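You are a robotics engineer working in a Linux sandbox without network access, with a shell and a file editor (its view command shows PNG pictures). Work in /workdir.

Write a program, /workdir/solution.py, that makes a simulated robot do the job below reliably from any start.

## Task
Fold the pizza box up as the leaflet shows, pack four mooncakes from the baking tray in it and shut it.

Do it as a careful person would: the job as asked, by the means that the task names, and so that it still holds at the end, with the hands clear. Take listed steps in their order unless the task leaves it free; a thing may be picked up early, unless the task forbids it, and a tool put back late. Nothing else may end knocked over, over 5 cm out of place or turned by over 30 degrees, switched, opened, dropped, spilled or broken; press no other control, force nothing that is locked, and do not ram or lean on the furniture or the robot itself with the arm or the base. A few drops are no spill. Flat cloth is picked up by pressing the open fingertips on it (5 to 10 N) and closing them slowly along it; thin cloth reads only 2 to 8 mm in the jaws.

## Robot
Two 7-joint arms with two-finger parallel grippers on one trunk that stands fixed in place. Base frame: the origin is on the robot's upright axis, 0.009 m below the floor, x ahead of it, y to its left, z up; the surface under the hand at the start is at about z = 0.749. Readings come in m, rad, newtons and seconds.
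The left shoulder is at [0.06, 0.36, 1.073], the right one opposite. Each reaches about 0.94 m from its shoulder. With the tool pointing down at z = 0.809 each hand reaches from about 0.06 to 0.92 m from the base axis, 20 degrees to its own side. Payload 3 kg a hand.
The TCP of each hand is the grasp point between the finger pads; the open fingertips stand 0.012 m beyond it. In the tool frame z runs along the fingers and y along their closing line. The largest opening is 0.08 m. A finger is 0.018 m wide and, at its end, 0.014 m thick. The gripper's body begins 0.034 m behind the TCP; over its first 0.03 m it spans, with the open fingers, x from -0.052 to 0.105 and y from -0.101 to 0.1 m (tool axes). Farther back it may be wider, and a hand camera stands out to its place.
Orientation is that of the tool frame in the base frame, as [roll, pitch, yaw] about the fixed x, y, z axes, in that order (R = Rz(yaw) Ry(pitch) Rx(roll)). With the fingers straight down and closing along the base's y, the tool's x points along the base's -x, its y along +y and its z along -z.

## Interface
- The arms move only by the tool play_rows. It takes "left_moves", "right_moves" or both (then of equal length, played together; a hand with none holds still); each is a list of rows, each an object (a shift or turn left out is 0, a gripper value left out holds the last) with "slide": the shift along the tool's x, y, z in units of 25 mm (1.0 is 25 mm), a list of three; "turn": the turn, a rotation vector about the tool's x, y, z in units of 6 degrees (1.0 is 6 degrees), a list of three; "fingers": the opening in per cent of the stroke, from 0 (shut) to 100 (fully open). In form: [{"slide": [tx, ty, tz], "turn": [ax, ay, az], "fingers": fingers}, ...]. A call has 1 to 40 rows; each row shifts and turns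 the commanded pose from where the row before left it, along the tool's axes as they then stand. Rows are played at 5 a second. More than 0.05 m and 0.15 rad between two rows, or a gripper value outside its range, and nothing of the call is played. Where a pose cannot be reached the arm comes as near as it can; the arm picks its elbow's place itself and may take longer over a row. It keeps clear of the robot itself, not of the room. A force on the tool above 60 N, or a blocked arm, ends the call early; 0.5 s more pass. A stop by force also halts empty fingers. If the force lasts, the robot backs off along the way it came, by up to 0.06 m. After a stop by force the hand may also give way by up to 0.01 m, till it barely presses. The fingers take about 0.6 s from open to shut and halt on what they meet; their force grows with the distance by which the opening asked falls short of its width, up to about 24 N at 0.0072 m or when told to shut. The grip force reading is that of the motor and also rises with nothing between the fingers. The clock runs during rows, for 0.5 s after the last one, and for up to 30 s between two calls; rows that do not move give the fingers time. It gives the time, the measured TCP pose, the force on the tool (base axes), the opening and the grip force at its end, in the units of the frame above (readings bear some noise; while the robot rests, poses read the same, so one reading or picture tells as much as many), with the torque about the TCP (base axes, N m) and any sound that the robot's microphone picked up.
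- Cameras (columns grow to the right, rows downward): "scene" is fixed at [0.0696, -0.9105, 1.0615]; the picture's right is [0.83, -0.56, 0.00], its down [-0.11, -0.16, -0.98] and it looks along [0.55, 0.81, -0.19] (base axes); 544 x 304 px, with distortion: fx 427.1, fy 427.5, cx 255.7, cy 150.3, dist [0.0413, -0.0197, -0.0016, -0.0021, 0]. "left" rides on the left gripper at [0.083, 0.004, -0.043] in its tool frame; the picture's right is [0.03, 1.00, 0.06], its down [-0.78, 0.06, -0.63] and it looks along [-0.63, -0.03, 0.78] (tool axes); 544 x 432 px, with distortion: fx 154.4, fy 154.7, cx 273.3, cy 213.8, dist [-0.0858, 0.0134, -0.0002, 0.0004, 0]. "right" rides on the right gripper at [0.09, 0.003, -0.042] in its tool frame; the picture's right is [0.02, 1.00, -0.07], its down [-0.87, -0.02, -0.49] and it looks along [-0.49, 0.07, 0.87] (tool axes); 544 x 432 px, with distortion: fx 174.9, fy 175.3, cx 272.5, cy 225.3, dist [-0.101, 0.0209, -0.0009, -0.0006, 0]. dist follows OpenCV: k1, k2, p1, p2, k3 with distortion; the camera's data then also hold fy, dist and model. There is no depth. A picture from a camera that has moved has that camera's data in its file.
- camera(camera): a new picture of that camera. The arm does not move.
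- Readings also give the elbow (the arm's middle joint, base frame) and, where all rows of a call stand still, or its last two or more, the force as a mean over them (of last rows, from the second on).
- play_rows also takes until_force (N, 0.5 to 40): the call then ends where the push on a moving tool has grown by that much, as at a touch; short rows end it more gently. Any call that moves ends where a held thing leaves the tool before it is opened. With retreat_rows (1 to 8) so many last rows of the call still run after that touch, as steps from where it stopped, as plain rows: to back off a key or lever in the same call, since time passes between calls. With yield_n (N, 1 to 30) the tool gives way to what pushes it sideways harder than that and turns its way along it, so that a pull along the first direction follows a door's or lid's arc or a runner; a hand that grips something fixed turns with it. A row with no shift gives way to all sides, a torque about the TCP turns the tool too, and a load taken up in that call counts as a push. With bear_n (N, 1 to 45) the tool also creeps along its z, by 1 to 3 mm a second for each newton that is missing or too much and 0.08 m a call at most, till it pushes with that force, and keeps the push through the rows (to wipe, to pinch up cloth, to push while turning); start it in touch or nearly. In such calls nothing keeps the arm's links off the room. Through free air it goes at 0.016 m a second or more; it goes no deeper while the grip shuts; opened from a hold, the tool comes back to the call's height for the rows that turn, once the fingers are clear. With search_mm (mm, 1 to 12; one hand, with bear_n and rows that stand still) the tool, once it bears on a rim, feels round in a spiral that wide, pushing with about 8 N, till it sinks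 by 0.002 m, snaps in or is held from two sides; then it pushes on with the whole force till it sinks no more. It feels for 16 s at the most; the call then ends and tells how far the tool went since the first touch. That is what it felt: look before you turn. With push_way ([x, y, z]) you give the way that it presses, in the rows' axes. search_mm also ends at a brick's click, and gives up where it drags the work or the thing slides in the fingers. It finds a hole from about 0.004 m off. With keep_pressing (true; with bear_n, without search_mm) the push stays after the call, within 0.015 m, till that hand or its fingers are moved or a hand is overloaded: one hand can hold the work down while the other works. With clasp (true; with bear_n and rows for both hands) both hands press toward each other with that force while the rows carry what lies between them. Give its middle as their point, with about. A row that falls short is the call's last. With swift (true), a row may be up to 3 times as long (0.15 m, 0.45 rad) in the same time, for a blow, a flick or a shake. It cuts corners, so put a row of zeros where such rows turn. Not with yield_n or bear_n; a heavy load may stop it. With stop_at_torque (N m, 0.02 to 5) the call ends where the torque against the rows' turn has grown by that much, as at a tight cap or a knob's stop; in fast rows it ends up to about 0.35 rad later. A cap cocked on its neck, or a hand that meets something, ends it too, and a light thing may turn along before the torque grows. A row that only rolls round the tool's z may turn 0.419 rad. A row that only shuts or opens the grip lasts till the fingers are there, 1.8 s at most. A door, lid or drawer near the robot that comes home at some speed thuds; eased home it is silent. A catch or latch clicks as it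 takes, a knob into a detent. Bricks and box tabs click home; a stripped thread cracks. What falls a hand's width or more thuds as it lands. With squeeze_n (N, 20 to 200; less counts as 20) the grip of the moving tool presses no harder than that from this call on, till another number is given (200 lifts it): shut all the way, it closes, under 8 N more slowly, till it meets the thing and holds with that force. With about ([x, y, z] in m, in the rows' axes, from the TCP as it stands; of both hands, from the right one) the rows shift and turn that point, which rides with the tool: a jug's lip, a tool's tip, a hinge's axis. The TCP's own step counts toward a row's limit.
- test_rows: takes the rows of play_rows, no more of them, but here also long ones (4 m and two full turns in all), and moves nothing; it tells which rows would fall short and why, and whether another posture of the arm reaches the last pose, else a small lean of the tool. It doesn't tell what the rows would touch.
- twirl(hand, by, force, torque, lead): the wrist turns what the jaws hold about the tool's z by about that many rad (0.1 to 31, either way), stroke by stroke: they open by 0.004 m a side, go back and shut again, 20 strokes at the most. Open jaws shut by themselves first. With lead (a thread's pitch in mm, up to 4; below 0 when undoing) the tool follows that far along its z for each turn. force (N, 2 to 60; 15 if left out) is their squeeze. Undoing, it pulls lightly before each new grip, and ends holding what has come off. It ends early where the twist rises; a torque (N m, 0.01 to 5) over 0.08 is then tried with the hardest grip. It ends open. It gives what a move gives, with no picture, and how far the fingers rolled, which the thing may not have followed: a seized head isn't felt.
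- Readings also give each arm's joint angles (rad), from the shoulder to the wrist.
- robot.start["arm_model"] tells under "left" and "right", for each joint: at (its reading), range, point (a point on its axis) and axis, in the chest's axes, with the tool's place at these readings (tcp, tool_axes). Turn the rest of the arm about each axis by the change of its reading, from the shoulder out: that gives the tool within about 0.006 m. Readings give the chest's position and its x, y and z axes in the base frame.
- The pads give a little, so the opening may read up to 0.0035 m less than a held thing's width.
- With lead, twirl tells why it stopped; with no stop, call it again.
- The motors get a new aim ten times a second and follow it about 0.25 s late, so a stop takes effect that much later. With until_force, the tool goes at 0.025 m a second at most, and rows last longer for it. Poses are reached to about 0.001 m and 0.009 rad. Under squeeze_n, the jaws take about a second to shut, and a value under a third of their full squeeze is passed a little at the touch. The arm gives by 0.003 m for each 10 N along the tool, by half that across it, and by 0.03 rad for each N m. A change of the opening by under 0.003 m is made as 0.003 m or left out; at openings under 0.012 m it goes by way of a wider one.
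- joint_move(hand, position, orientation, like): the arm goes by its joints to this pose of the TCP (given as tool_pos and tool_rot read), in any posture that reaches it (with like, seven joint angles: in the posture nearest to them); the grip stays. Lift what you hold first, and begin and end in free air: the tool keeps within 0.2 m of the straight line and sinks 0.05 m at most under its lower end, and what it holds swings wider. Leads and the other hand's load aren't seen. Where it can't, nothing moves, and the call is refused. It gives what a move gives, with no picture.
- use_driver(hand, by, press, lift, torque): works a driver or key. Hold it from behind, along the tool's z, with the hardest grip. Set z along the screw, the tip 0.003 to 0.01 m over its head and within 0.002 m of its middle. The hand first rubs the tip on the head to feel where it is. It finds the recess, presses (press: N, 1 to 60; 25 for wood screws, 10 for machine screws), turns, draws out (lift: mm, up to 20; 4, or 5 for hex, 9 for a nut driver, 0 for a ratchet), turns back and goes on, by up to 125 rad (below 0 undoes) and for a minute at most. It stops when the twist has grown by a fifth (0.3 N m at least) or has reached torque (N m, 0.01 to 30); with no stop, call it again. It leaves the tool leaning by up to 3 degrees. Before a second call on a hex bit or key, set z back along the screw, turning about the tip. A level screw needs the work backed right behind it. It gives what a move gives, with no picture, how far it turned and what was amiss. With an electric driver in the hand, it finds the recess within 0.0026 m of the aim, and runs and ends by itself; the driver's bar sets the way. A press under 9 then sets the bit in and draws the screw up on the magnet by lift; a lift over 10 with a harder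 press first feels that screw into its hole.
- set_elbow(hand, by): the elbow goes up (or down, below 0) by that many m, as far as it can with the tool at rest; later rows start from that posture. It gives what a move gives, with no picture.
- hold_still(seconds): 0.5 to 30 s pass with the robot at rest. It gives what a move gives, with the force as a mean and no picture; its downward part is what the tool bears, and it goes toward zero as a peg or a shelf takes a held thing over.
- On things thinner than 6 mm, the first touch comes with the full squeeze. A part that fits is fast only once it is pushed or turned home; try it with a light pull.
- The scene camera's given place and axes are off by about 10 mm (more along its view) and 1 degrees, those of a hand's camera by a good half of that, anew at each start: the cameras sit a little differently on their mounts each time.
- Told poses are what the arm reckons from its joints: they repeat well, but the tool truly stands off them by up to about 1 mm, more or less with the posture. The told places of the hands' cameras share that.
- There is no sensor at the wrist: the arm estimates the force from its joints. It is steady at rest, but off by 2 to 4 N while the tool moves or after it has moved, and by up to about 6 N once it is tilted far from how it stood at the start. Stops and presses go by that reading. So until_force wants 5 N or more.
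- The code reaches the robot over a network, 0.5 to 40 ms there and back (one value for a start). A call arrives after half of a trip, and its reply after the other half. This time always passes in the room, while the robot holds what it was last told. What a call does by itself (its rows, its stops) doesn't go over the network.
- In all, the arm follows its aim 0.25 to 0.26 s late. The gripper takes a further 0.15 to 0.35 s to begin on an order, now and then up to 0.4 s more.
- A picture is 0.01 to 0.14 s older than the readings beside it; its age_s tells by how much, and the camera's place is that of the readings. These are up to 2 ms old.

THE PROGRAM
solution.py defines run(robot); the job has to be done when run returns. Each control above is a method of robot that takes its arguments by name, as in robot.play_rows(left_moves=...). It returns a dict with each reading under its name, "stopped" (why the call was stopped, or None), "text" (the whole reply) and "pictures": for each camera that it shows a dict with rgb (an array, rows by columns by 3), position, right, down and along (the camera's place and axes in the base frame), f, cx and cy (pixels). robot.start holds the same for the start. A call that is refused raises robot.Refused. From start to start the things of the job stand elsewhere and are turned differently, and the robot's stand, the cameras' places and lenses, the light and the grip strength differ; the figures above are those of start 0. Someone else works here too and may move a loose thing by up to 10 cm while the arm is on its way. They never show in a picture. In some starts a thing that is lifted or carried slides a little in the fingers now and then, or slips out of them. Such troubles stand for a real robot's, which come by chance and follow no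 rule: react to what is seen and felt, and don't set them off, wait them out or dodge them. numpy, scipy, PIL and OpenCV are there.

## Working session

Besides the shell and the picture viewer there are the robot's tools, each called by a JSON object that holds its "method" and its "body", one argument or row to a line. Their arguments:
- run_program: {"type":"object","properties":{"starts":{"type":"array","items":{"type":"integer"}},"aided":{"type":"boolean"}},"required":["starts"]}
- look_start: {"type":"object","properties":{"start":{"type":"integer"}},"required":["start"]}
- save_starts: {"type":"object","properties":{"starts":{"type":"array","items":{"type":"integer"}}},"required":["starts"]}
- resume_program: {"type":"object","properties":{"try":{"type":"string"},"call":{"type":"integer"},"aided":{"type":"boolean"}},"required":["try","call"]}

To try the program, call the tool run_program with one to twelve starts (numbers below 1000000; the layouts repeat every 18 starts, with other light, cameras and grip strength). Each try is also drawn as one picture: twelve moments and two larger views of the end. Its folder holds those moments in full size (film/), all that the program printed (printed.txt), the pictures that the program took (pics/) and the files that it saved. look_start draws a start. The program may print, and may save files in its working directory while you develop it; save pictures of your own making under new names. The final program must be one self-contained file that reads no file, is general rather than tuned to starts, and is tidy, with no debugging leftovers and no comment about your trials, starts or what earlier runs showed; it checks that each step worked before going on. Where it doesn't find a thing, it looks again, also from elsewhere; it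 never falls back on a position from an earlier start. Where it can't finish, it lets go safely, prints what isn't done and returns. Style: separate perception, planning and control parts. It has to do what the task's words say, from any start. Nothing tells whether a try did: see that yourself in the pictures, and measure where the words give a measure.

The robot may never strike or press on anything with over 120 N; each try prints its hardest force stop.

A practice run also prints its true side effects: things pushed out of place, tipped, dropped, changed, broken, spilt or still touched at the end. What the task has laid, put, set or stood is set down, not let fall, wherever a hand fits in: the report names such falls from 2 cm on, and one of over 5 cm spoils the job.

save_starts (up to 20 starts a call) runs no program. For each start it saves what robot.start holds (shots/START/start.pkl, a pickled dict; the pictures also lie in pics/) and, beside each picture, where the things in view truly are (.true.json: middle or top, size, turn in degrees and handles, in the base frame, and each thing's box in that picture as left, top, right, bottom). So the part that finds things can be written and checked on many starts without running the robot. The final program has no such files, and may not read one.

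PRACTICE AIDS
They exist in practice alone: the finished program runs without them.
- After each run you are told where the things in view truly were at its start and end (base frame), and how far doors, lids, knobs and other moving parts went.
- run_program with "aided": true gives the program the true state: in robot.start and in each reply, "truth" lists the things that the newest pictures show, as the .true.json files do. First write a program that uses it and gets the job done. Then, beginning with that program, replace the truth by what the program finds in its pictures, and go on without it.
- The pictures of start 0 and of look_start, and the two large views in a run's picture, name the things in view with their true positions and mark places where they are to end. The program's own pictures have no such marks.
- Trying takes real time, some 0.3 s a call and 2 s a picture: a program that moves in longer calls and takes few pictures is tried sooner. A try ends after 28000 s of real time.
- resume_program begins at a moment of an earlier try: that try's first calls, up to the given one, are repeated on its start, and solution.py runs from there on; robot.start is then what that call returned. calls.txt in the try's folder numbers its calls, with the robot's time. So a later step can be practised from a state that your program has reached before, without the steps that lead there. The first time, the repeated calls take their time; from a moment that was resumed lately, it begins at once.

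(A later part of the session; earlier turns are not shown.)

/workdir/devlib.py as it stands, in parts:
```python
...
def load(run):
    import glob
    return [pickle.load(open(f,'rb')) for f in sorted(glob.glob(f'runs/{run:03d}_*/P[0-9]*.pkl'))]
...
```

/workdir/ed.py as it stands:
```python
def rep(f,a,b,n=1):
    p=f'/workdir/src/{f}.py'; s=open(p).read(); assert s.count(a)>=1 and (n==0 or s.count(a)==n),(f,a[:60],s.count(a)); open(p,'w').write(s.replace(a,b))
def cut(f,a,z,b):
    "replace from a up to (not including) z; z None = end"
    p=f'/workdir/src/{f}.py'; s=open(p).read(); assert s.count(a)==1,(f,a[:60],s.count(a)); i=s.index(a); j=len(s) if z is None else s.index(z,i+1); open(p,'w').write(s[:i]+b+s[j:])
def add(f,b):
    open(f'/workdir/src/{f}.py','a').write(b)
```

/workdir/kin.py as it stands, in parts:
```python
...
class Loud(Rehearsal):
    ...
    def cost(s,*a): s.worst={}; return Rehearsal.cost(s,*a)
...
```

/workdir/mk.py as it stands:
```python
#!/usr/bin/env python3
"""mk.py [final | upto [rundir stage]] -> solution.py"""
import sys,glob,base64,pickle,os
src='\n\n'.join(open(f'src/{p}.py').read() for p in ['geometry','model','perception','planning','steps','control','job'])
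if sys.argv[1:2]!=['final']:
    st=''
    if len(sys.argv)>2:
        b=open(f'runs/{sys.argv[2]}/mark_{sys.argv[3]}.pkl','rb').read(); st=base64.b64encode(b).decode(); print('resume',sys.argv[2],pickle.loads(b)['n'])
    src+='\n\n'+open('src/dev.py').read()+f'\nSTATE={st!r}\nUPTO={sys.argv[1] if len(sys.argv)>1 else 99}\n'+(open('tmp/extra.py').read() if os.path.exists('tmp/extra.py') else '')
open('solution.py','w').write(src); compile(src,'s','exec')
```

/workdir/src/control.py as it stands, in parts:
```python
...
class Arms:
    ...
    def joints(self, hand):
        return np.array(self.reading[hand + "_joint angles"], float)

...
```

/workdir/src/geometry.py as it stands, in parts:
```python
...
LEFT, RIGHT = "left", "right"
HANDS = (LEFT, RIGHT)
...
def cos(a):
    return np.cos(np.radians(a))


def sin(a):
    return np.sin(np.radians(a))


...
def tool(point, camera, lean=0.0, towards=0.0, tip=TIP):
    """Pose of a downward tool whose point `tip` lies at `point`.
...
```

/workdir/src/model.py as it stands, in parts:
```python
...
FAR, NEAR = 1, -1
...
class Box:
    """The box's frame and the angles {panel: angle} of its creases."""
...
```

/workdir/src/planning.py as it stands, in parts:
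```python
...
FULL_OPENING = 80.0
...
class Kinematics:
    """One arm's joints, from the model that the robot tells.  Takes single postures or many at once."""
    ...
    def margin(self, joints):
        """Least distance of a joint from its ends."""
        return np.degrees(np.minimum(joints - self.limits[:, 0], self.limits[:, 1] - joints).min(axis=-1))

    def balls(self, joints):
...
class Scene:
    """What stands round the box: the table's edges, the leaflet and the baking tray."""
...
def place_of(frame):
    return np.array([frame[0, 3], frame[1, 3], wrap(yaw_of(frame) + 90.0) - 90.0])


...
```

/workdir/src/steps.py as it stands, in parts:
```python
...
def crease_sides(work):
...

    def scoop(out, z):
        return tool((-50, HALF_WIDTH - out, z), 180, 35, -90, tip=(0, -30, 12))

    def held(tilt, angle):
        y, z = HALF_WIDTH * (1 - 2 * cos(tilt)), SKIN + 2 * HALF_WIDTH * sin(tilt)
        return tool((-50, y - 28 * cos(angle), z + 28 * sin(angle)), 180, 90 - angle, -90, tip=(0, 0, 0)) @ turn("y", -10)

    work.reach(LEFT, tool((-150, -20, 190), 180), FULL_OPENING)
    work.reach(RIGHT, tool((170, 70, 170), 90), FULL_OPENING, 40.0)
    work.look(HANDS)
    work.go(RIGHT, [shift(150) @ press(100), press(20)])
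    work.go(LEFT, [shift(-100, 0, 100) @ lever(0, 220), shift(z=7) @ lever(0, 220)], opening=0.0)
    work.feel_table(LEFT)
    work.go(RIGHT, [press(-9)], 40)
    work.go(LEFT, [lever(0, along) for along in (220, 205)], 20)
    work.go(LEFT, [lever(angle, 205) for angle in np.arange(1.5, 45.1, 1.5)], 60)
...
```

```bash
cd /workdir && cat q; sed -n 1,40p kin.py; cat > tmp/q.py <<'EOF'
import pickle,glob
from kin import *
np.set_printoptions(precision=0,suppress=True,linewidth=200)
d='runs/094_start52'
for f in sorted(glob.glob(d+'/P*.pkl'))[-9:]:
    p=pickle.load(open(f,'rb')); print(f, np.degrees(p['state']['left_joint angles']), np.array(p['state']['left_elbow'])*1000)
st=pickle.load(open(d+'/mark_3.pkl','rb'))
K={h:Kinematics(st['start'],h) for h in HANDS}
print(np.degrees(K[LEFT].limits).T)
EOF
./q tmp/q.py
```

```text
#!/bin/bash
cd /workdir && PYTHONPATH=$PYTHONPATH:/workdir python3 "$@"
import pickle
exec(open('/workdir/src/geometry.py').read())
import os
if os.path.exists('/workdir/src/model.py'): exec(open('/workdir/src/model.py').read())
exec(open('/workdir/src/planning.py').read())
np.set_printoptions(precision=2,suppress=True,linewidth=200)
_s=pickle.load(open('/workdir/shots/0/start.pkl','rb'))
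K={h:Kinematics(_s,h) for h in HANDS}
for _k in K.values(): _k.limits[3,1]=2.95
def gap(ql,qr):
    a,ra=K[LEFT].balls(ql); b,rb=K[RIGHT].balls(qr)
    d=np.linalg.norm(a[:,None]-b,axis=2)-ra[:,None]-rb
    return round(d.min()),tuple(int(i) for i in np.unravel_index(d.argmin(),d.shape))
def follow(k,q,pose): return k.solve(pose,None,q)[0]
exec(open('/workdir/src/steps.py').read())
exec(open('/workdir/src/perception.py').read())
def rpose(r,h):
    p=shift(*np.multiply(r[h+'_tool_pos'],1000.)); p[:3,:3]=Rotation.from_euler('xyz',r[h+'_tool_rot']).as_matrix(); return p
import glob
def hiding(st,h):
    hide=[s for k in HANDS for s in gripper_shapes(rpose(st,k),1000*st[k+'_gripper_width'])]
    o=LEFT if h==RIGHT else RIGHT
    return hide+[m+1.15*r*BALL for m,r in zip(*K[o].balls(np.array(st[o+'_joint angles'])))]
def views(d,mounts=None):
    out=[]; mounts=mounts or {h:np.zeros(6) for h in HANDS}
    for f in sorted(glob.glob(f'/workdir/runs/{d}/P[0-9]*.pkl')):
        p=pickle.load(open(f,'rb')); (h,pic),=p['pictures'].items()
        if h=='scene': continue
        v=View(pic,mounts[h],hiding(p['state'],h)); v.hand=h; v.n=p['n']; v.raw=pic; v.truth=p.get('truth',[]); v.state=p['state']; v.T={t['name'].replace('pizza box ',''):t for t in v.truth}; out.append(v)
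    return out
def tile(ims,cols,out='/workdir/tmp/a.png',scale=1):
    ims=list(ims)
    while len(ims)%cols: ims.append(ims[0]*0)
    a=np.vstack([np.hstack(ims[i:i+cols]) for i in range(0,len(ims),cols)])
    if scale!=1: a=cv2.resize(a,None,fx=scale,fy=scale,interpolation=cv2.INTER_AREA if scale<1 else cv2.INTER_CUBIC)
    cv2.imwrite(out,a[...,::-1] if a.ndim==3 else a)
def vis(v): return np.ascontiguousarray(np.clip(v.rgb*190*(0.5+0.5*v.clear[...,None]),0,255).astype('uint8'))
def surveyed(d,z):
    M={h:np.zeros(6) for h in HANDS}; V=views(d,M)
    box,_,sh=fit_outline(V,Box(search_blank(V,z)[0]),dict(x=20,y=20,yaw=5),list(M.values()))
runs/094_start52/P049.pkl [-41.  22.  72. 145. -39.  35.  56.] [ 218.  392. 1357.]
runs/094_start52/P062.pkl [-21.  35.  59. 121. -41.  48.  42.] [ 286.  372. 1309.]
runs/094_start52/P063.pkl [-21.  35.  59. 121. -41.  48.  42.] [ 286.  372. 1309.]
runs/094_start52/P068.pkl [ -1.  30.  41. 104. -24.  55. -61.] [ 272.  310. 1317.]
runs/094_start52/P069.pkl [ -1.  30.  41. 104. -24.  55. -61.] [ 272.  310. 1317.]
runs/094_start52/P088.pkl [  54.   42.  -19.  110. -100.  -13.   33.] [ 239.  157. 1256.]
runs/094_start52/P099.pkl [  50.   42.   -6.   93. -163.  -33.  102.] [ 240.  156. 1253.]
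runs/094_start52/P100.pkl [  50.   42.   -6.   93. -163.  -33.  102.] [ 240.  156. 1253.]
runs/094_start52/P101.pkl [  50.   42.   -6.   93. -163.  -33.  102.] [ 240.  156. 1253.]
[[-164.  -99. -164.   40. -164.  -33. -209.]
 [ 164.   99.  164.  169.  164.  179.  119.]]
```

```bash
cd /workdir && cat > tmp/q.py <<'EOF'
import pickle,glob
from kin import *
np.set_printoptions(precision=0,suppress=True,linewidth=200)
class R(Rehearsal):
    def _stand(s,hand,pose,swivel=None):
        super()._stand(hand,pose,swivel)
        if hand==LEFT: s.tr.append(np.degrees(s.joints[hand][0]))
for d in sorted(glob.glob('runs/090*')+glob.glob('runs/094*')):
    st=pickle.load(open(d+'/mark_3.pkl','rb'))
    n4=pickle.load(open(d+'/mark_4.pkl','rb'))['reading'] if os.path.exists(d+'/mark_4.pkl') else None
    K={h:Kinematics(st['start'],h) for h in HANDS}
    R.tr=[]; r=R(K,Scene(*st['scene']),st['box'][0][None],Box(st['box'][0]))
    c=r.cost(crease_sides); a=R.tr[-1]; c2=r.cost(raise_sides)
    print(d[5:], place_of(st['box'][0]), np.degrees(st['reading']['left_joint angles']),a[2:], '|',n4 and np.degrees(n4['left_joint angles'])[2:],R.tr[-1][2:],'%.2f %.2f'%(c[0],c2[0]), 'min j6 %.0f'%min(t[5] for t in R.tr))
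EOF
./q tmp/q.py
```

```text
090_start26 [ 460. -259. -104.] [ 45.  40.  11. 112. -83.  14.  24.] [ 10. 112. -81.  13.  23.] | [ 36. 111. -37.  29. -19.] [ 33. 111. -33.  27. -22.] 0.00 0.00 min j6 13
090_start30 [ 513. -281. -103.] [ 48.  47.   5. 103. -69.  12.  11.] [  6. 103. -68.  12.  11.] | [ 33.  99. -33.  32. -26.] [ 31.  99. -31.  32. -27.] 0.10 0.00 min j6 11
090_start31 [ 445. -314. -109.] [ 50.  45.   8. 105. -72.  12.  13.] [  7. 105. -70.  12.  12.] | [ 34. 102. -34.  32. -25.] [ 32. 102. -30.  31. -27.] 0.21 0.00 min j6 12
090_start32 [ 530. -285. -101.] [ 47.  47.   7. 100. -65.  14.   9.] [  7. 100. -65.  14.   8.] | [ 32.  96. -32.  34. -25.] [ 31.  96. -30.  34. -26.] 0.17 0.00 min j6 13
090_start33 [ 480. -282. -109.] [ 47.  44.   6. 107. -74.   9.  11.] [  4. 107. -72.   8.  10.] | [ 35. 104. -34.  31. -29.] [ 32. 105. -31.  30. -31.] 0.00 0.00 min j6 7
090_start38 [ 447. -282. -103.] [ 51.  43.   7. 108. -79.  14.  25.] [  8. 109. -78.  14.  24.] | [ 34. 107. -36.  29. -18.] [ 32. 107. -33.  28. -20.] 0.04 0.00 min j6 14
090_start42 [ 465. -317. -109.] [ 50.  46.   7. 103. -68.  12.   8.] [  6. 103. -66.  11.   6.] | [ 34.  99. -33.  33. -28.] [ 32.  99. -30.  33. -30.] 0.30 0.00 min j6 10
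090_start45 [ 494. -239. -103.] [ 44.  42.   8. 110. -83.  11.  23.] [  5. 110. -81.  10.  23.] | [ 35. 110. -37.  28. -23.] [ 32. 111. -33.  27. -25.] 0.00 0.00 min j6 10
090_start46 [ 507. -252. -107.] [ 44.  43.   6. 108. -78.   8.  14.] [  4. 108. -74.   7.  12.] | [ 35. 107. -35.  30. -29.] [ 33. 107. -31.  29. -32.] 0.00 0.00 min j6 6
090_start47 [ 520. -262. -106.] [ 45.  45.   5. 105. -71.   8.   8.] [  4. 106. -70.   7.   8.] | [ 34. 103. -34.  32. -30.] [ 32. 103. -31.  31. -32.] 0.02 0.00 min j6 6
094_start26 [ 460. -258. -104.] [ 45.  40.  11. 112. -82.  14.  24.] [ 10. 112. -81.  13.  24.] | [ 36. 111. -37.  28. -19.] [ 33. 112. -33.  27. -22.] 0.00 0.00 min j6 13
094_start30 [ 513. -280. -103.] [ 47.  47.   6. 103. -69.  12.  11.] [  6. 103. -68.  12.  11.] | [ 33. 100. -33.  32. -25.] [ 31. 100. -31.  32. -27.] 0.09 0.00 min j6 11
094_start42 [ 463. -314. -109.] [ 51.  46.   6. 103. -69.  11.   9.] [  6. 104. -67.  11.   7.] | [ 34. 100. -33.  33. -28.] [ 32. 100. -30.  32. -30.] 0.25 0.00 min j6 10
094_start48 [ 520. -248. -105.] [ 45.  44.   4. 107. -76.   8.  14.] [  3. 107. -73.   7.  12.] | [ 34. 106. -35.  30. -29.] [ 32. 106. -31.  29. -31.] 0.01 0.00 min j6 6
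094_start49 [ 444. -312. -111.] [ 51.  44.   6. 106. -72.  10.  11.] [  6. 106. -70.  10.   9.] | [ 35. 103. -34.  32. -28.] [ 32. 103. -30.  31. -30.] 0.17 0.01 min j6 9
094_start50 [ 529. -284. -101.] [ 41.  48.  14. 100. -72.  18.  12.] [  7. 101. -65.  14.   9.] | [ 37.  96. -38.  36. -21.] [ 31.  96. -30.  34. -26.] 0.17 0.00 min j6 14
094_start51 [ 479. -283. -109.] [ 48.  44.   6. 106. -74.   9.  12.] [  4. 107. -72.   8.  10.] | [ 35. 104. -34.  32. -29.] [ 32. 105. -31.  30. -31.] 0.01 0.00 min j6 7
094_start52 [ 547. -157. -111.] [  55.   42.  -19.  110. -100.  -13.   33.] [ -19.  108. -105.  -14.   38.] | None [ -47.   78. -117.  -60.   78.] 0.00 11.72 min j6 -71
```

```bash
cd /workdir && cat > tmp/q.py <<'EOF'
import pickle,glob
from kin import *
import kin
np.set_printoptions(precision=0,suppress=True,linewidth=200)
class R(Rehearsal):
    def _stand(s,hand,pose,swivel=None):
        super()._stand(hand,pose,swivel)
        s.tr[hand].append(np.degrees(s.joints[hand][0]))
    def reach(s,hand,pose,opening=None,swivel=None):
        if hand==LEFT and s.first: swivel=s.first; s.first=None
        super().reach(hand,pose,opening,swivel)
def go(r,*step):
    R.tr={h:[np.full(7,999)] for h in HANDS}; c=r.cost(*step)[0]
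    return '%.2f(%.0f,%.0f)'%(c,*[min(t[5] for t in R.tr[h]) for h in HANDS])
for d in sorted(glob.glob('runs/090*4[5-7]')+glob.glob('runs/094*')):
    st=pickle.load(open(d+'/mark_3.pkl','rb'))
    K={h:Kinematics(st['start'],h) for h in HANDS}
    out=[]
    for sw in (20,30,40):
        R.first=sw; r=R(K,Scene(*st['scene']),st['box'][0][None],Box(st['box'][0]))
        out+=['|']+[go(r,s) for s in (crease_sides,raise_sides,fold_front_ears)]
    print(d[5:],*out)
for d in sorted(glob.glob('runs/094*'))[:-1]:
    out=[]
    for m,steps in ((6,[(raise_front,),(lock_front,)]),(8,[(fold_back_ear,FAR),(fold_back_ear,NEAR)]),(9,[(crease_back,)]),(10,[(crease_near_wing,)]),(11,[(crease_flap,),(lay_lid_down,)]),(12,[(square_wing,FAR),(square_wing,NEAR)]),(13,[(raise_lid,),(shut_lid,)])):
        st=pickle.load(open(d+'/mark_%d.pkl'%(m-1),'rb')); F=pickle.load(open(d+'/mark_%d.pkl'%m,'rb'))['box'][0]
        K={h:Kinematics(st['start'],h) for h in HANDS}; R.first=None;R.tr={h:[] for h in HANDS}
        r=R(K,Scene(*st['scene']),F[None],Box(*st['box']),st['work']['last'],st['work']['opening'])
        out+=[go(r,*s).replace('999,','') for s in steps]
    print(d[5:],*out)
EOF
./q tmp/q.py | sed 's/,999//g'
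```

```text
090_start45 | 0.00(10,50) 0.00(10,28) 0.00(19) | 0.00(18,50) 0.00(19,28) 0.00(22) | 0.00(27,50) 0.00(27,28) 0.00(27)
090_start46 | 0.00(6,51) 0.00(6,28) 0.00(22) | 0.00(15,51) 0.00(15,28) 0.00(25) | 0.00(24,51) 0.00(24,28) 0.00(29)
090_start47 | 0.02(6,52) 0.00(7,29) 0.09(23) | 0.02(15,52) 0.00(15,29) 0.11(26) | 0.02(24,52) 0.00(24,29) 0.14(31)
094_start26 | 0.00(13,47) 0.00(14,28) 0.00(19) | 0.00(21,47) 0.00(21,28) 0.00(23) | 0.00(29,47) 0.00(29,28) 0.00(28)
094_start30 | 0.09(11,52) 0.00(11,31) 0.01(23) | 0.07(19,52) 0.00(19,31) 0.02(26) | 0.07(27,52) 0.00(27,31) 0.03(31)
094_start42 | 0.25(10,47) 0.00(10,28) 0.15(24) | 0.01(18,47) 0.00(18,28) 0.18(27) | 0.01(26,47) 0.00(26,28) 0.21(32)
094_start48 | 0.01(6,52) 0.00(6,29) 0.00(22) | 0.01(15,52) 0.00(15,29) 0.00(25) | 0.01(24,52) 0.00(24,29) 0.00(29)
094_start49 | 0.17(9,44) 0.01(9,26) 0.01(23) | 0.01(17,44) 0.01(17,26) 0.01(26) | 0.01(25,44) 0.01(26,26) 0.02(31)
094_start50 | 0.17(14,54) 0.00(14,34) 0.14(25) | 0.15(21,54) 0.00(21,34) 0.17(28) | 0.15(28,54) 0.00(29,34) 0.20(33)
094_start51 | 0.01(7,48) 0.00(7,27) 0.02(23) | 0.00(16,48) 0.00(16,27) 0.02(25) | 0.00(24,48) 0.00(24,27) 0.03(30)
094_start52 | 0.00(-14,54) 11.72(-71,26) 192.45(-86) | 0.00(4,54) 0.00(3,26) 0.00(24) | 0.00(15,54) 0.00(13,26) 0.00(28)
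094_start26 0.00(3,17) 0.07(24,24) 0.02(37) 0.01(29) 0.02(19,34) 0.02(31) 0.02(23) 0.04(54) 0.02(22) 0.00(42) 0.00(3,61) 0.10(13,16)
094_start30 0.00(8,21) 0.08(27,26) 0.00(30) 0.00(16) 0.00(21,30) 0.00(15) 0.00(28) 0.02(53) 0.00(27) 0.00(45) 0.00(12,53) 0.09(22,13)
094_start42 0.00(11,17) 0.10(29,24) 0.00(32) 0.00(20) 0.00(21,31) 0.05(16) 0.00(29) 0.00(53) 0.00(27) 0.00(44) 0.00(9,57) 0.09(18,13)
094_start48 0.00(12,19) 0.08(30,24) 0.00(29) 0.00(14) 0.00(20,30) 0.00(12) 0.00(31) 0.00(51) 0.00(28) 0.00(46) 0.00(10,56) 0.09(20,15)
094_start49 0.01(11,15) 0.08(30,22) 0.00(35) 0.00(26) 0.00(11,33) 0.00(26) 0.00(25) 0.04(54) 0.00(24) 0.00(43) 0.00(5,60) 0.09(15,15)
094_start50 0.00(7,24) 0.07(25,29) 0.00(30) 0.00(16) 0.00(21,31) 0.00(13) 0.00(31) 0.08(53) 0.00(28) 0.00(46) 0.00(21,40) 0.10(33,12)
094_start51 0.00(11,17) 0.07(30,23) 0.00(31) 0.00(19) 0.00(19,31) 0.08(14) 0.00(30) 0.03(53) 0.00(28) 0.00(44) 0.00(26,31) 0.20(38,6)
```

```bash
cd /workdir && cat > tmp/e.py <<'EOF'
import sys; sys.path.insert(0,'/workdir')
from ed import *
rep('planning','''        """Least distance of a joint from its ends."""
        return np.degrees(np.minimum(joints - self.limits[:, 0], self.limits[:, 1] - joints).min(axis=-1))
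''','''        """Least distance of a joint from its ends, and of the wrist from its singular posture."""
        ends = np.minimum(joints - self.limits[:, 0], self.limits[:, 1] - joints).min(axis=-1)
        return np.degrees(np.minimum(ends, np.hypot(np.cos(joints[..., 4]), np.sin(joints[..., 5]))))
''')
rep('steps','work.reach(LEFT, tool((-150, -20, 190), 180), FULL_OPENING)','work.reach(LEFT, tool((-150, -20, 190), 180), FULL_OPENING, 38.0)')
EOF
python3 tmp/e.py; sed -i 's/for sw in (20,30,40)/for sw in (None,)/' tmp/q.py; ./q tmp/q.py | sed 's/,999//g'; ./mk.py
```

```text
090_start45 | 0.00(25,50) 0.00(25,28) 0.00(26)
090_start46 | 0.00(22,51) 0.00(22,28) 0.00(28)
090_start47 | 0.02(22,52) 0.00(22,29) 0.13(29)
094_start26 | 0.00(27,47) 0.00(27,28) 0.00(27)
094_start30 | 0.07(25,52) 0.00(26,31) 0.03(30)
094_start42 | 0.01(24,47) 0.00(24,28) 0.21(31)
094_start48 | 0.01(22,52) 0.00(22,29) 0.00(28)
094_start49 | 0.01(24,44) 0.01(24,26) 0.02(30)
094_start50 | 0.15(27,54) 0.00(27,34) 0.20(32)
094_start51 | 0.00(23,48) 0.00(23,27) 0.03(29)
094_start52 | 0.00(13,54) 0.03(11,26) 0.00(27)
094_start26 0.00(3,17) 0.07(24,24) 0.02(37) 0.01(29) 0.02(19,34) 0.02(31) 0.02(23) 0.04(54) 0.02(22) 0.00(42) 0.00(3,61) 0.10(13,16)
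094_start30 0.00(8,21) 0.08(27,26) 0.00(30) 0.00(16) 0.00(21,30) 0.00(15) 0.00(28) 0.02(53) 0.00(27) 0.00(45) 0.00(12,53) 0.09(22,13)
094_start42 0.00(11,17) 0.10(29,24) 0.00(32) 0.00(20) 0.00(21,31) 0.05(16) 0.00(29) 0.00(53) 0.00(27) 0.00(44) 0.00(9,57) 0.09(18,13)
094_start48 0.00(12,19) 0.08(30,24) 0.00(29) 0.00(14) 0.00(20,30) 0.00(12) 0.00(31) 0.00(51) 0.00(28) 0.00(46) 0.00(10,56) 0.09(20,15)
094_start49 0.01(11,15) 0.08(30,22) 0.00(35) 0.00(26) 0.00(11,33) 0.00(26) 0.00(25) 0.04(54) 0.00(24) 0.00(43) 0.00(5,60) 0.09(15,15)
094_start50 0.00(7,24) 0.07(25,29) 0.00(30) 0.00(16) 0.00(21,31) 0.00(13) 0.00(31) 0.08(53) 0.00(28) 0.00(46) 0.00(21,40) 0.10(33,12)
094_start51 0.00(11,17) 0.07(30,23) 0.00(31) 0.00(19) 0.00(19,31) 0.08(14) 0.00(30) 0.03(53) 0.00(28) 0.00(44) 0.00(26,31) 0.20(38,6)
```

{"method": "run_program", "body": {
  "starts": [52,53,54,55,56,57,58,59,60,61,63,64],
  "aided": true
}}

```text
start 52: the program ran to its end; ended at 724 s after 412 calls; force stops 1, the hardest at 60 N; side effects: none; picture: runs/095_start52/film.png
truly, at the start (base frame, m): pizza box middle [0.491, -0.081, 0.75], turned 171.0 degrees; mooncake middle [0.617, 0.208, 0.764], turned 54.0 degrees; pizza box inside top [0.49, -0.083, 0.751], turned 171.0 degrees; mooncake middle [0.537, 0.237, 0.764], turned -169.0 degrees; mooncake middle [0.64, 0.281, 0.764], turned 94.0 degrees; mooncake middle [0.565, 0.328, 0.764], turned -151.0 degrees; pizza box right side middle [0.386, -0.065, 0.75], turned to 0.0 degrees (shut 90.0, open 0.0); baking tray middle [0.586, 0.26, 0.754], turned 59.0 degrees; pizza box right front ear middle [0.404, 0.046, 0.75], turned to -0.0 degrees (shut 90.0, open 0.0); pizza box front wall middle [0.508, 0.028, 0.75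], turned to -0.0 degrees (shut 90.0, open 0.0); pizza box right back ear middle [0.37, -0.174, 0.75], turned to 0.0 degrees (shut 90.0, open 0.0); pizza box wall top middle [0.512, 0.055, 0.75], turned to -0.0 degrees (shut 90.0, open 0.0); pizza box back wall middle [0.474, -0.191, 0.75], turned to -0.0 degrees (shut 90.0, open 0.0); pizza box inner wall middle [0.516, 0.082, 0.75], turned to 0.0 degrees (shut 90.0, open 0.0); pizza box left side middle [0.595, -0.097, 0.75], turned to 0.0 degrees (shut 90.0, open 0.0); pizza box left front ear middle [0.612, 0.014, 0.75], turned to -0.0 degrees (shut 90.0, open 0.0)
truly, at the end (base frame, m): pizza box wall top middle [0.557, -0.088, 0.798], turned to 89.2 degrees (shut 90.0, open 0.0); pizza box lid middle [0.562, -0.177, 0.796], turned to 91.5 degrees (shut 90.0, open 0.0); pizza box right lid wing middle [0.488, -0.179, 0.777], turned to 96.5 degrees (shut 90.0, open 0.0); pizza box lid flap middle [0.557, -0.096, 0.774], turned to 88.7 degrees (shut 90.0, open 0.0); pizza box right side middle [0.481, -0.177, 0.774], turned to 90.6 degrees (shut 90.0, open 0.0); pizza box front wall middle [0.557, -0.085, 0.774], turned to 89.4 degrees (shut 90.0, open 0.0); pizza box back wall middle [0.568, -0.258, 0.774], turned to 89.9 degrees (shut 90.0, open 0.0); pizza box left lid wing middle [0.638, -0.169, 0.777], turned to 94.6 degrees (shut 90.0, open 0.0); pizza box left side middle [0.644, -0.167, 0.774], turned to 89.3 degrees (shut 90.0, open 0.0); box leaflet middle [0.879, -0.048, 0.881], turned -89.0 degrees; baking tray middle [0.586, 0.26, 0.754], turned 59.0 degrees
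truly, parts that move: pizza box right side turns from 90 (shut) to 0 (open) degrees: 0 at the start, 0 to 139.1 on the way, 90.6 at the end; pizza box right front ear turns from 90 (shut) to 0 (open) degrees: -0 at the start, -6.6 to 141.3 on the way, 89.6 at the end; pizza box front wall turns from 90 (shut) to 0 (open) degrees: -0 at the start, -0 to 90.6 on the way, 89.4 at the end; pizza box right back ear turns from 90 (shut) to 0 (open) degrees: 0 at the start, -6.8 to 158 on the way, 89.6 at the end; pizza box wall top turns from 90 (shut) to 0 (open) degrees: -0 at the start, -0 to 96.4 on the way, 89.2 at the end; pizza box back wall turns from 90 (shut) to 0 (open) degrees: -0 at the start, -0.4 to 90.5 on the way, 89.9 at the end; pizza box inner wall turns from 90 (shut) to 0 (open) degrees: 0 at the start, 0 to 104.7 on the way, 90 at the end; pizza box left side turns from 90 (shut) to 0 (open) degrees: 0 at the start, 0 to 98.8 on the way, 89.3 at the end
done 412 LOOK 1.00 #0,-1,2 y0 BW=88(90)±1 LID=93(92)±6

start 53: the program ran to its end; ended at 708 s after 399 calls; force stops 0; side effects: none; picture: runs/095_start53/film.png
truly, at the start (base frame, m): pizza box middle [0.475, -0.211, 0.733], turned 158.0 degrees; mooncake middle [0.517, 0.1, 0.747], turned 127.0 degrees; pizza box inside top [0.475, -0.212, 0.735], turned 158.0 degrees; mooncake middle [0.599, 0.137, 0.747], turned 167.0 degrees; mooncake middle [0.475, 0.16, 0.747], turned -22.0 degrees; mooncake middle [0.553, 0.19, 0.747], turned 155.0 degrees; pizza box front wall middle [0.517, -0.108, 0.733], turned to -0.0 degrees (shut 90.0, open 0.0); pizza box wall top middle [0.527, -0.083, 0.733], turned to -0.0 degrees (shut 90.0, open 0.0); pizza box inner wall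 middle [0.537, -0.058, 0.733], turned to 0.0 degrees (shut 90.0, open 0.0); pizza box left front ear middle [0.615, -0.146, 0.733], turned to -0.0 degrees (shut 90.0, open 0.0); pizza box right front ear middle [0.42, -0.067, 0.733], turned to -0.0 degrees (shut 90.0, open 0.0); pizza box left side middle [0.573, -0.25, 0.733], turned to 0.0 degrees (shut 90.0, open 0.0); pizza box right side middle [0.377, -0.171, 0.733], turned to 0.0 degrees (shut 90.0, open 0.0); pizza box back wall middle [0.434, -0.314, 0.733], turned to -0.0 degrees (shut 90.0, open 0.0); pizza box left back ear middle [0.532, -0.352, 0.733], turned to 0.0 degrees (shut 90.0, open 0.0); pizza box right back ear middle [0.336, -0.274, 0.733], turned to 0.0 degrees (shut 90.0, open 0.0)
truly, at the end (base frame, m): pizza box middle [0.488, -0.233, 0.733], turned -171.0 degrees; pizza box wall top middle [0.475, -0.15, 0.781], turned to 89.8 degrees (shut 90.0, open 0.0); pizza box lid middle [0.489, -0.239, 0.78], turned to 92.9 degrees (shut 90.0, open 0.0); pizza box right lid wing middle [0.414, -0.248, 0.762], turned to 94.7 degrees (shut 90.0, open 0.0); pizza box lid flap middle [0.476, -0.158, 0.76], turned to 86.8 degrees (shut 90.0, open 0.0); pizza box right side middle [0.408, -0.245, 0.757], turned to 90.6 degrees (shut 90.0, open 0.0); pizza box front wall middle [0.475, -0.147, 0.757], turned to 89.4 degrees (shut 90.0, open 0.0); pizza box back wall middle [0.501, -0.319, 0.757], turned to 87.7 degrees (shut 90.0, open 0.0); pizza box left side middle [0.569, -0.22, 0.757], turned to 89.2 degrees (shut 90.0, open 0.0); baking tray middle [0.529, 0.162, 0.738], turned -67.0 degrees; box leaflet middle [0.865, -0.121, 0.864], turned -88.0 degrees
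truly, parts that move: pizza box front wall turns from 90 (shut) to 0 (open) degrees: -0 at the start, -0 to 90.7 on the way, 89.4 at the end; pizza box wall top turns from 90 (shut) to 0 (open) degrees: -0 at the start, -0 to 97.4 on the way, 89.8 at the end; pizza box inner wall turns from 90 (shut) to 0 (open) degrees: 0 at the start, 0 to 102.9 on the way, 89.4 at the end; pizza box left front ear turns from 90 (shut) to 0 (open) degrees: -0 at the start, -0 to 139 on the way, 89.6 at the end; pizza box right front ear turns from 90 (shut) to 0 (open) degrees: -0 at the start, -6.7 to 140.6 on the way, 89.6 at the end; pizza box left side turns from 90 (shut) to 0 (open) degrees: 0 at the start, 0 to 98 on the way, 89.2 at the end; pizza box right side turns from 90 (shut) to 0 (open) degrees: 0 at the start, 0 to 139.4 on the way, 90.6 at the end; pizza box back wall turns from 90 (shut) to 0 (open) degrees: -0 at the start, -0.4 to 90.5 on the way, 87.7 at the end
done 399 LOOK 0.98 #0,-1,1 y0 BW=86(88)±1 LID=92(93)±1

start 54: the program ran to its end; ended at 21 s after 16 calls; force stops 0; side effects: none; picture: runs/095_start54/film.png
truly, at the start (base frame, m): pizza box middle [0.562, -0.139, 0.75], turned -159.0 degrees; mooncake middle [0.57, 0.201, 0.764], turned 138.0 degrees; pizza box inside top [0.562, -0.141, 0.752], turned -159.0 degrees; mooncake middle [0.432, 0.214, 0.764], turned 69.0 degrees; mooncake middle [0.504, 0.127, 0.764], turned -104.0 degrees; mooncake middle [0.471, 0.26, 0.764], turned -56.0 degrees; baking tray middle [0.503, 0.195, 0.755], turned 46.0 degrees; pizza box left side middle [0.661, -0.102, 0.75], turned to 0.0 degrees (shut 90.0, open 0.0); pizza box back wall middle [0.601, -0.243, 0.75], turned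 to -0.0 degrees (shut 90.0, open 0.0); box leaflet middle [0.809, -0.042, 0.882], turned -80.0 degrees; pizza box left back ear middle [0.699, -0.205, 0.75], turned to 0.0 degrees (shut 90.0, open 0.0); pizza box front wall middle [0.523, -0.035, 0.75], turned to -0.0 degrees (shut 90.0, open 0.0); pizza box right side middle [0.463, -0.176, 0.75], turned to 0.0 degrees (shut 90.0, open 0.0); pizza box left front ear middle [0.621, 0.003, 0.75], turned to -0.0 degrees (shut 90.0, open 0.0); pizza box wall top middle [0.513, -0.01, 0.75], turned to -0.0 degrees (shut 90.0, open 0.0); pizza box right back ear middle [0.502, -0.279, 0.75], turned to 0.0 degrees (shut 90.0, open 0.0)
truly, at the end (base frame, m): pizza box middle [0.562, -0.139, 0.75], turned -159.0 degrees; mooncake middle [0.57, 0.201, 0.764], turned 138.0 degrees; pizza box inside top [0.562, -0.141, 0.752], turned -159.0 degrees; mooncake middle [0.432, 0.214, 0.764], turned 69.0 degrees; mooncake middle [0.504, 0.127, 0.764], turned -104.0 degrees; mooncake middle [0.471, 0.26, 0.764], turned -56.0 degrees; pizza box front wall middle [0.523, -0.035, 0.75], turned to -0.0 degrees (shut 90.0, open 0.0); pizza box wall top middle [0.513, -0.01, 0.75], turned to -0.0 degrees (shut 90.0, open 0.0); pizza box inner wall middle [0.504, 0.015, 0.75], turned to 0.0 degrees (shut 90.0, open 0.0); pizza box right front ear middle [0.423, -0.071, 0.75], turned to -0.0 degrees (shut 90.0, open 0.0); pizza box left front ear middle [0.621, 0.003, 0.75], turned to -0.0 degrees (shut 90.0, open 0.0); pizza box right side middle [0.463, -0.176, 0.75], turned to 0.0 degrees (shut 90.0, open 0.0); pizza box left side middle [0.661, -0.102, 0.75], turned to 0.0 degrees (shut 90.0, open 0.0); baking tray middle [0.503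, 0.195, 0.755], turned 46.0 degrees; box leaflet middle [0.809, -0.042, 0.882], turned -80.0 degrees; pizza box back wall middle [0.601, -0.243, 0.75], turned to -0.0 degrees (shut 90.0, open 0.0)
truly, parts that move: pizza box left side turns from 90 (shut) to 0 (open) degrees: 0 at the start, 0 to 0 on the way, 0 at the end; pizza box back wall turns from 90 (shut) to 0 (open) degrees: -0 at the start, -0 to -0 on the way, -0 at the end; pizza box left back ear turns from 90 (shut) to 0 (open) degrees: 0 at the start, 0 to 0 on the way, 0 at the end; pizza box front wall turns from 90 (shut) to 0 (open) degrees: -0 at the start, -0 to -0 on the way, -0 at the end; pizza box right side turns from 90 (shut) to 0 (open) degrees: 0 at the start, 0 to 0 on the way, 0 at the end; pizza box left front ear turns from 90 (shut) to 0 (open) degrees: -0 at the start, -0 to -0 on the way, -0 at the end; pizza box wall top turns from 90 (shut) to 0 (open) degrees: -0 at the start, -0 to -0 on the way, -0 at the end; pizza box right back ear turns from 90 (shut) to 0 (open) degrees: 0 at the start, 0 to 0 on the way, 0 at the end
FAILED 0 find the things the blank was not found
9 r 509,-438,1006 e 0.3,-0.3,0.1 F -1,2,0 w80 
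11 l 490,330,1030 e 0.1,0.1,-0.2 F -0,1,-0 w80 
12 r 508,-38,1005 e -0.1,0.2,-0.2 F -0,-0,0 w80

start 55: the program ran to its end; ended at 262 s after 138 calls; force stops 1, the hardest at 66 N; side effects: cake box inner is still touched; cake box left side is still touched; picture: runs/095_start55/film.png
truly, at the start (base frame, m): pizza box middle [0.492, -0.052, 0.736], turned -160.0 degrees; mooncake middle [0.471, 0.386, 0.75], turned -133.0 degrees; pizza box inside top [0.492, -0.053, 0.737], turned -160.0 degrees; mooncake middle [0.488, 0.298, 0.75], turned -169.0 degrees; mooncake middle [0.417, 0.323, 0.75], turned -78.0 degrees; mooncake middle [0.53, 0.36, 0.75], turned 72.0 degrees; pizza box left side middle [0.591, -0.015, 0.736], turned to 0.0 degrees (shut 90.0, open 0.0); box leaflet middle [0.793, 0.057, 0.867], turned -76.0 degrees; pizza box left back ear middle [0.628, -0.119, 0.736], turned to 0.0 degrees (shut 90.0, open 0.0); pizza box back wall middle [0.53, -0.156, 0.736], turned to -0.0 degrees (shut 90.0, open 0.0); pizza box left front ear middle [0.552, 0.09, 0.736], turned to -0.0 degrees (shut 90.0, open 0.0); pizza box front wall middle [0.454, 0.053, 0.736], turned to -0.0 degrees (shut 90.0, open 0.0); pizza box left lid wing middle [0.657, -0.225, 0.736], turned to 0.0 degrees (shut 90.0, open 0.0); pizza box wall top middle [0.444, 0.078, 0.736], turned to -0.0 degrees (shut 90.0, open 0.0); baking tray middle [0.484, 0.347, 0.741], turned -116.0 degrees; pizza box right side middle [0.392, -0.088, 0.736], turned to 0.0 degrees (shut 90.0, open 0.0)
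truly, at the end (base frame, m): pizza box middle [0.495, -0.108, 0.736], turned 169.0 degrees; mooncake middle [0.471, 0.386, 0.75], turned -133.0 degrees; pizza box inside top [0.495, -0.11, 0.737], turned 169.0 degrees; mooncake middle [0.488, 0.298, 0.75], turned -169.0 degrees; mooncake middle [0.417, 0.323, 0.75], turned -78.0 degrees; mooncake middle [0.53, 0.36, 0.75], turned 72.0 degrees; pizza box inner wall middle [0.506, -0.053, 0.784], turned to 23.6 degrees (shut 90.0, open 0.0); pizza box wall top middle [0.511, -0.026, 0.785], turned to 71.4 degrees (shut 90.0, open 0.0); pizza box front wall middle [0.512, -0.023, 0.76], turned to 90.2 degrees (shut 90.0, open 0.0); pizza box left side middle [0.576, -0.124, 0.76], turned to 89.1 degrees (shut 90.0, open 0.0); pizza box left back ear middle [0.555, -0.232, 0.76], turned to 0.5 degrees (shut 90.0, open 0.0); pizza box left front ear middle [0.563, -0.036, 0.76], turned to 89.7 degrees (shut 90.0, open 0.0); pizza box right front ear middle [0.458, -0.018, 0.761], turned to 93.8 degrees (shut 90.0, open 0.0); pizza box back wall middle [0.474, -0.217, 0.736], turned to 0.0 degrees (shut 90.0, open 0.0); pizza box right side middle [0.414, -0.092, 0.76], turned to 87.2 degrees (shut 90.0, open 0.0); pizza box left lid wing middle [0.548, -0.342, 0.736], turned to 1.4 degrees (shut 90.0, open 0.0)
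truly, parts that move: pizza box left side turns from 90 (shut) to 0 (open) degrees: 0 at the start, 0 to 98.7 on the way, 89.1 at the end; pizza box left back ear turns from 90 (shut) to 0 (open) degrees: 0 at the start, 0 to 1.4 on the way, 0.5 at the end; pizza box back wall turns from 90 (shut) to 0 (open) degrees: -0 at the start, -0.3 to 12 on the way, 0 at the end; pizza box left front ear turns from 90 (shut) to 0 (open) degrees: -0 at the start, -0 to 139.7 on the way, 89.7 at the end; pizza box front wall turns from 90 (shut) to 0 (open) degrees: -0 at the start, -0 to 90.6 on the way, 90.2 at the end; pizza box left lid wing turns from 90 (shut) to 0 (open) degrees: 0 at the start, 0 to 1.4 on the way, 1.4 at the end; pizza box wall top turns from 90 (shut) to 0 (open) degrees: -0 at the start, -0 to 72 on the way, 71.4 at the end; pizza box right side turns from 90 (shut) to 0 (open) degrees: 0 at the start, 0 to 139.3 on the way, 87.2 at the end
FAILED 6 lock the inner wall a move ended early (stopped in row 1 (left hand): the force on the tool passed its limit at 66 N (the readings are from after the stop); the commanded pose is now the measured one)
133 l -75,11,63 e -0.0,0.8,2.3 F -4,1,4 w43 #-5,-2,1 y0 t0 LS89 RS81 LFE90 RFE104 FW91 WT54 IW23
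134 l -68,11,49 e 7.3,1.1,26.8 F -0,-16,53 w44.2/1.0 #-5,-2,1 y0 t0 LS90 RS87 LFE90 RFE105 FW90 WT72 IW22
135 l -73,12,49 e 0.0,0.0,0.0 F -0,1,3 w38 #-4,-2,1 y0 t0 LS89 RS87 LFE90 RFE94 FW90 WT72 IW25 stops so far: 1, the hardest at 66 N stopped in row 1 (left hand): the force on the tool passed its limit at 66 N (the readings are from after the stop); the commanded pose is now the mea

start 56: the program ran to its end; ended at 724 s after 402 calls; force stops 0; side effects: none; picture: runs/095_start56/film.png
truly, at the start (base frame, m): pizza box middle [0.503, -0.211, 0.739], turned 164.0 degrees; mooncake middle [0.573, 0.108, 0.752], turned -115.0 degrees; pizza box inside top [0.503, -0.212, 0.74], turned 164.0 degrees; mooncake middle [0.708, 0.095, 0.752], turned -38.0 degrees; mooncake middle [0.632, 0.057, 0.752], turned -168.0 degrees; mooncake middle [0.631, 0.191, 0.752], turned 169.0 degrees; pizza box left side middle [0.605, -0.239, 0.739], turned to 0.0 degrees (shut 90.0, open 0.0); pizza box left front ear middle [0.635, -0.131, 0.739], turned to -0.0 degrees (shut 90.0, open 0.0); pizza box front wall middle [0.533, -0.104, 0.739], turned to -0.0 degrees (shut 90.0, open 0.0); pizza box wall top middle [0.541, -0.078, 0.739], turned to -0.0 degrees (shut 90.0, open 0.0); pizza box inner wall middle [0.548, -0.052, 0.739], turned to 0.0 degrees (shut 90.0, open 0.0); pizza box left back ear middle [0.575, -0.345, 0.739], turned to 0.0 degrees (shut 90.0, open 0.0); box leaflet middle [0.814, -0.305, 0.87], turned -85.0 degrees; pizza box back wall middle [0.474, -0.317, 0.739], turned to -0.0 degrees (shut 90.0, open 0.0); baking tray middle [0.632, 0.104, 0.743], turned -142.0 degrees; pizza box right side middle [0.402, -0.182,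 0.739], turned to 0.0 degrees (shut 90.0, open 0.0)
truly, at the end (base frame, m): pizza box wall top middle [0.457, -0.161, 0.787], turned to 88.1 degrees (shut 90.0, open 0.0); pizza box lid middle [0.474, -0.249, 0.784], turned to 94.4 degrees (shut 90.0, open 0.0); pizza box right lid wing middle [0.4, -0.261, 0.765], turned to 95.5 degrees (shut 90.0, open 0.0); pizza box right side middle [0.393, -0.258, 0.763], turned to 90.5 degrees (shut 90.0, open 0.0); pizza box inner wall middle [0.458, -0.164, 0.763], turned to 91.1 degrees (shut 90.0, open 0.0); pizza box lid flap middle [0.459, -0.169, 0.762], turned to 85.3 degrees (shut 90.0, open 0.0); pizza box front wall middle [0.457, -0.157, 0.763], turned to 89.4 degrees (shut 90.0, open 0.0); pizza box back wall middle [0.489, -0.329, 0.763], turned to 87.5 degrees (shut 90.0, open 0.0); pizza box left side middle [0.553, -0.227, 0.763], turned to 89.5 degrees (shut 90.0, open 0.0); box leaflet middle [0.814, -0.305, 0.87], turned -85.0 degrees; baking tray middle [0.632, 0.104, 0.743], turned -142.0 degrees
truly, parts that move: pizza box left side turns from 90 (shut) to 0 (open) degrees: 0 at the start, -0.1 to 96.5 on the way, 89.5 at the end; pizza box left front ear turns from 90 (shut) to 0 (open) degrees: -0 at the start, -0 to 137.7 on the way, 89.6 at the end; pizza box front wall turns from 90 (shut) to 0 (open) degrees: -0 at the start, -0 to 90.6 on the way, 89.4 at the end; pizza box wall top turns from 90 (shut) to 0 (open) degrees: -0 at the start, -0 to 97.5 on the way, 88.1 at the end; pizza box inner wall turns from 90 (shut) to 0 (open) degrees: 0 at the start, 0 to 108.9 on the way, 91.1 at the end; pizza box left back ear turns from 90 (shut) to 0 (open) degrees: 0 at the start, 0 to 157.6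 on the way, 89.6 at the end; pizza box back wall turns from 90 (shut) to 0 (open) degrees: -0 at the start, -0.6 to 90.5 on the way, 87.5 at the end; pizza box right side turns from 90 (shut) to 0 (open) degrees: 0 at the start, 0 to 138.6 on the way, 90.5 at the end
done 402 LOOK 0.99 #1,-0,2 y0 BW=86(88)±1 LID=92(94)±1

start 57: the program ran to its end; ended at 745 s after 411 calls; force stops 0; side effects: none; picture: runs/095_start57/film.png
truly, at the start (base frame, m): pizza box middle [0.547, -0.152, 0.75], turned -174.0 degrees; mooncake middle [0.572, 0.393, 0.764], turned -102.0 degrees; pizza box inside top [0.547, -0.153, 0.751], turned -174.0 degrees; mooncake middle [0.516, 0.326, 0.764], turned 44.0 degrees; mooncake middle [0.444, 0.367, 0.764], turned -19.0 degrees; mooncake middle [0.51, 0.455, 0.764], turned -117.0 degrees; pizza box right front ear middle [0.43, -0.051, 0.75], turned to -0.0 degrees (shut 90.0, open 0.0); pizza box front wall middle [0.535, -0.042, 0.75], turned to -0.0 degrees (shut 90.0, open 0.0); pizza box wall top middle [0.532, -0.014, 0.75], turned to -0.0 degrees (shut 90.0, open 0.0); pizza box inner wall middle [0.529, 0.013, 0.75], turned to 0.0 degrees (shut 90.0, open 0.0); pizza box right side middle [0.442, -0.163, 0.75], turned to 0.0 degrees (shut 90.0, open 0.0); pizza box left front ear middle [0.64, -0.029, 0.75], turned to -0.0 degrees (shut 90.0, open 0.0); baking tray middle [0.497, 0.395, 0.755], turned -41.0 degrees; pizza box left side middle [0.652, -0.141, 0.75], turned to 0.0 degrees (shut 90.0, open 0.0); pizza box right back ear middle [0.453, -0.272, 0.75], turned to 0.0 degrees (shut 90.0, open 0.0); pizza box back wall middle [0.558, -0.262, 0.75], turned to -0.0 degrees (shut 90.0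, open 0.0)
truly, at the end (base frame, m): pizza box middle [0.544, -0.121, 0.75], turned -163.0 degrees; pizza box wall top middle [0.52, -0.041, 0.798], turned to 87.2 degrees (shut 90.0, open 0.0); pizza box lid middle [0.546, -0.128, 0.796], turned to 93.8 degrees (shut 90.0, open 0.0); pizza box lid flap middle [0.522, -0.049, 0.775], turned to 85.9 degrees (shut 90.0, open 0.0); pizza box right lid wing middle [0.472, -0.147, 0.777], turned to 94.3 degrees (shut 90.0, open 0.0); pizza box inner wall middle [0.521, -0.045, 0.775], turned to 91.9 degrees (shut 90.0, open 0.0); pizza box front wall middle [0.519, -0.038, 0.774], turned to 89.4 degrees (shut 90.0, open 0.0); pizza box right side middle [0.466, -0.144, 0.774], turned to 91.3 degrees (shut 90.0, open 0.0); pizza box back wall middle [0.569, -0.205, 0.774], turned to 87.5 degrees (shut 90.0, open 0.0); pizza box left side middle [0.622, -0.098, 0.774], turned to 89.4 degrees (shut 90.0, open 0.0); box leaflet middle [0.843, -0.056, 0.881], turned -66.0 degrees
truly, parts that move: pizza box right front ear turns from 90 (shut) to 0 (open) degrees: -0 at the start, -5.9 to 134.7 on the way, 89.6 at the end; pizza box front wall turns from 90 (shut) to 0 (open) degrees: -0 at the start, -0 to 90.7 on the way, 89.4 at the end; pizza box wall top turns from 90 (shut) to 0 (open) degrees: -0 at the start, -0 to 90.7 on the way, 87.2 at the end; pizza box inner wall turns from 90 (shut) to 0 (open) degrees: 0 at the start, 0 to 108.6 on the way, 91.9 at the end; pizza box right side turns from 90 (shut) to 0 (open) degrees: 0 at the start, 0 to 138.7 on the way, 91.3 at the end; pizza box left front ear turns from 90 (shut) to 0 (open) degrees: -0 at the start, -0 to 136.8 on the way, 89.6 at the end; pizza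 box left side turns from 90 (shut) to 0 (open) degrees: 0 at the start, 0 to 95.7 on the way, 89.4 at the end; pizza box right back ear turns from 90 (shut) to 0 (open) degrees: 0 at the start, -6 to 153.8 on the way, 89.5 at the end
done 411 LOOK 1.00 #2,-1,0 y-0 BW=86(88)±1 LID=92(94)±1

start 58: the program ran to its end; ended at 703 s after 387 calls; force stops 0; side effects: none; picture: runs/095_start58/film.png
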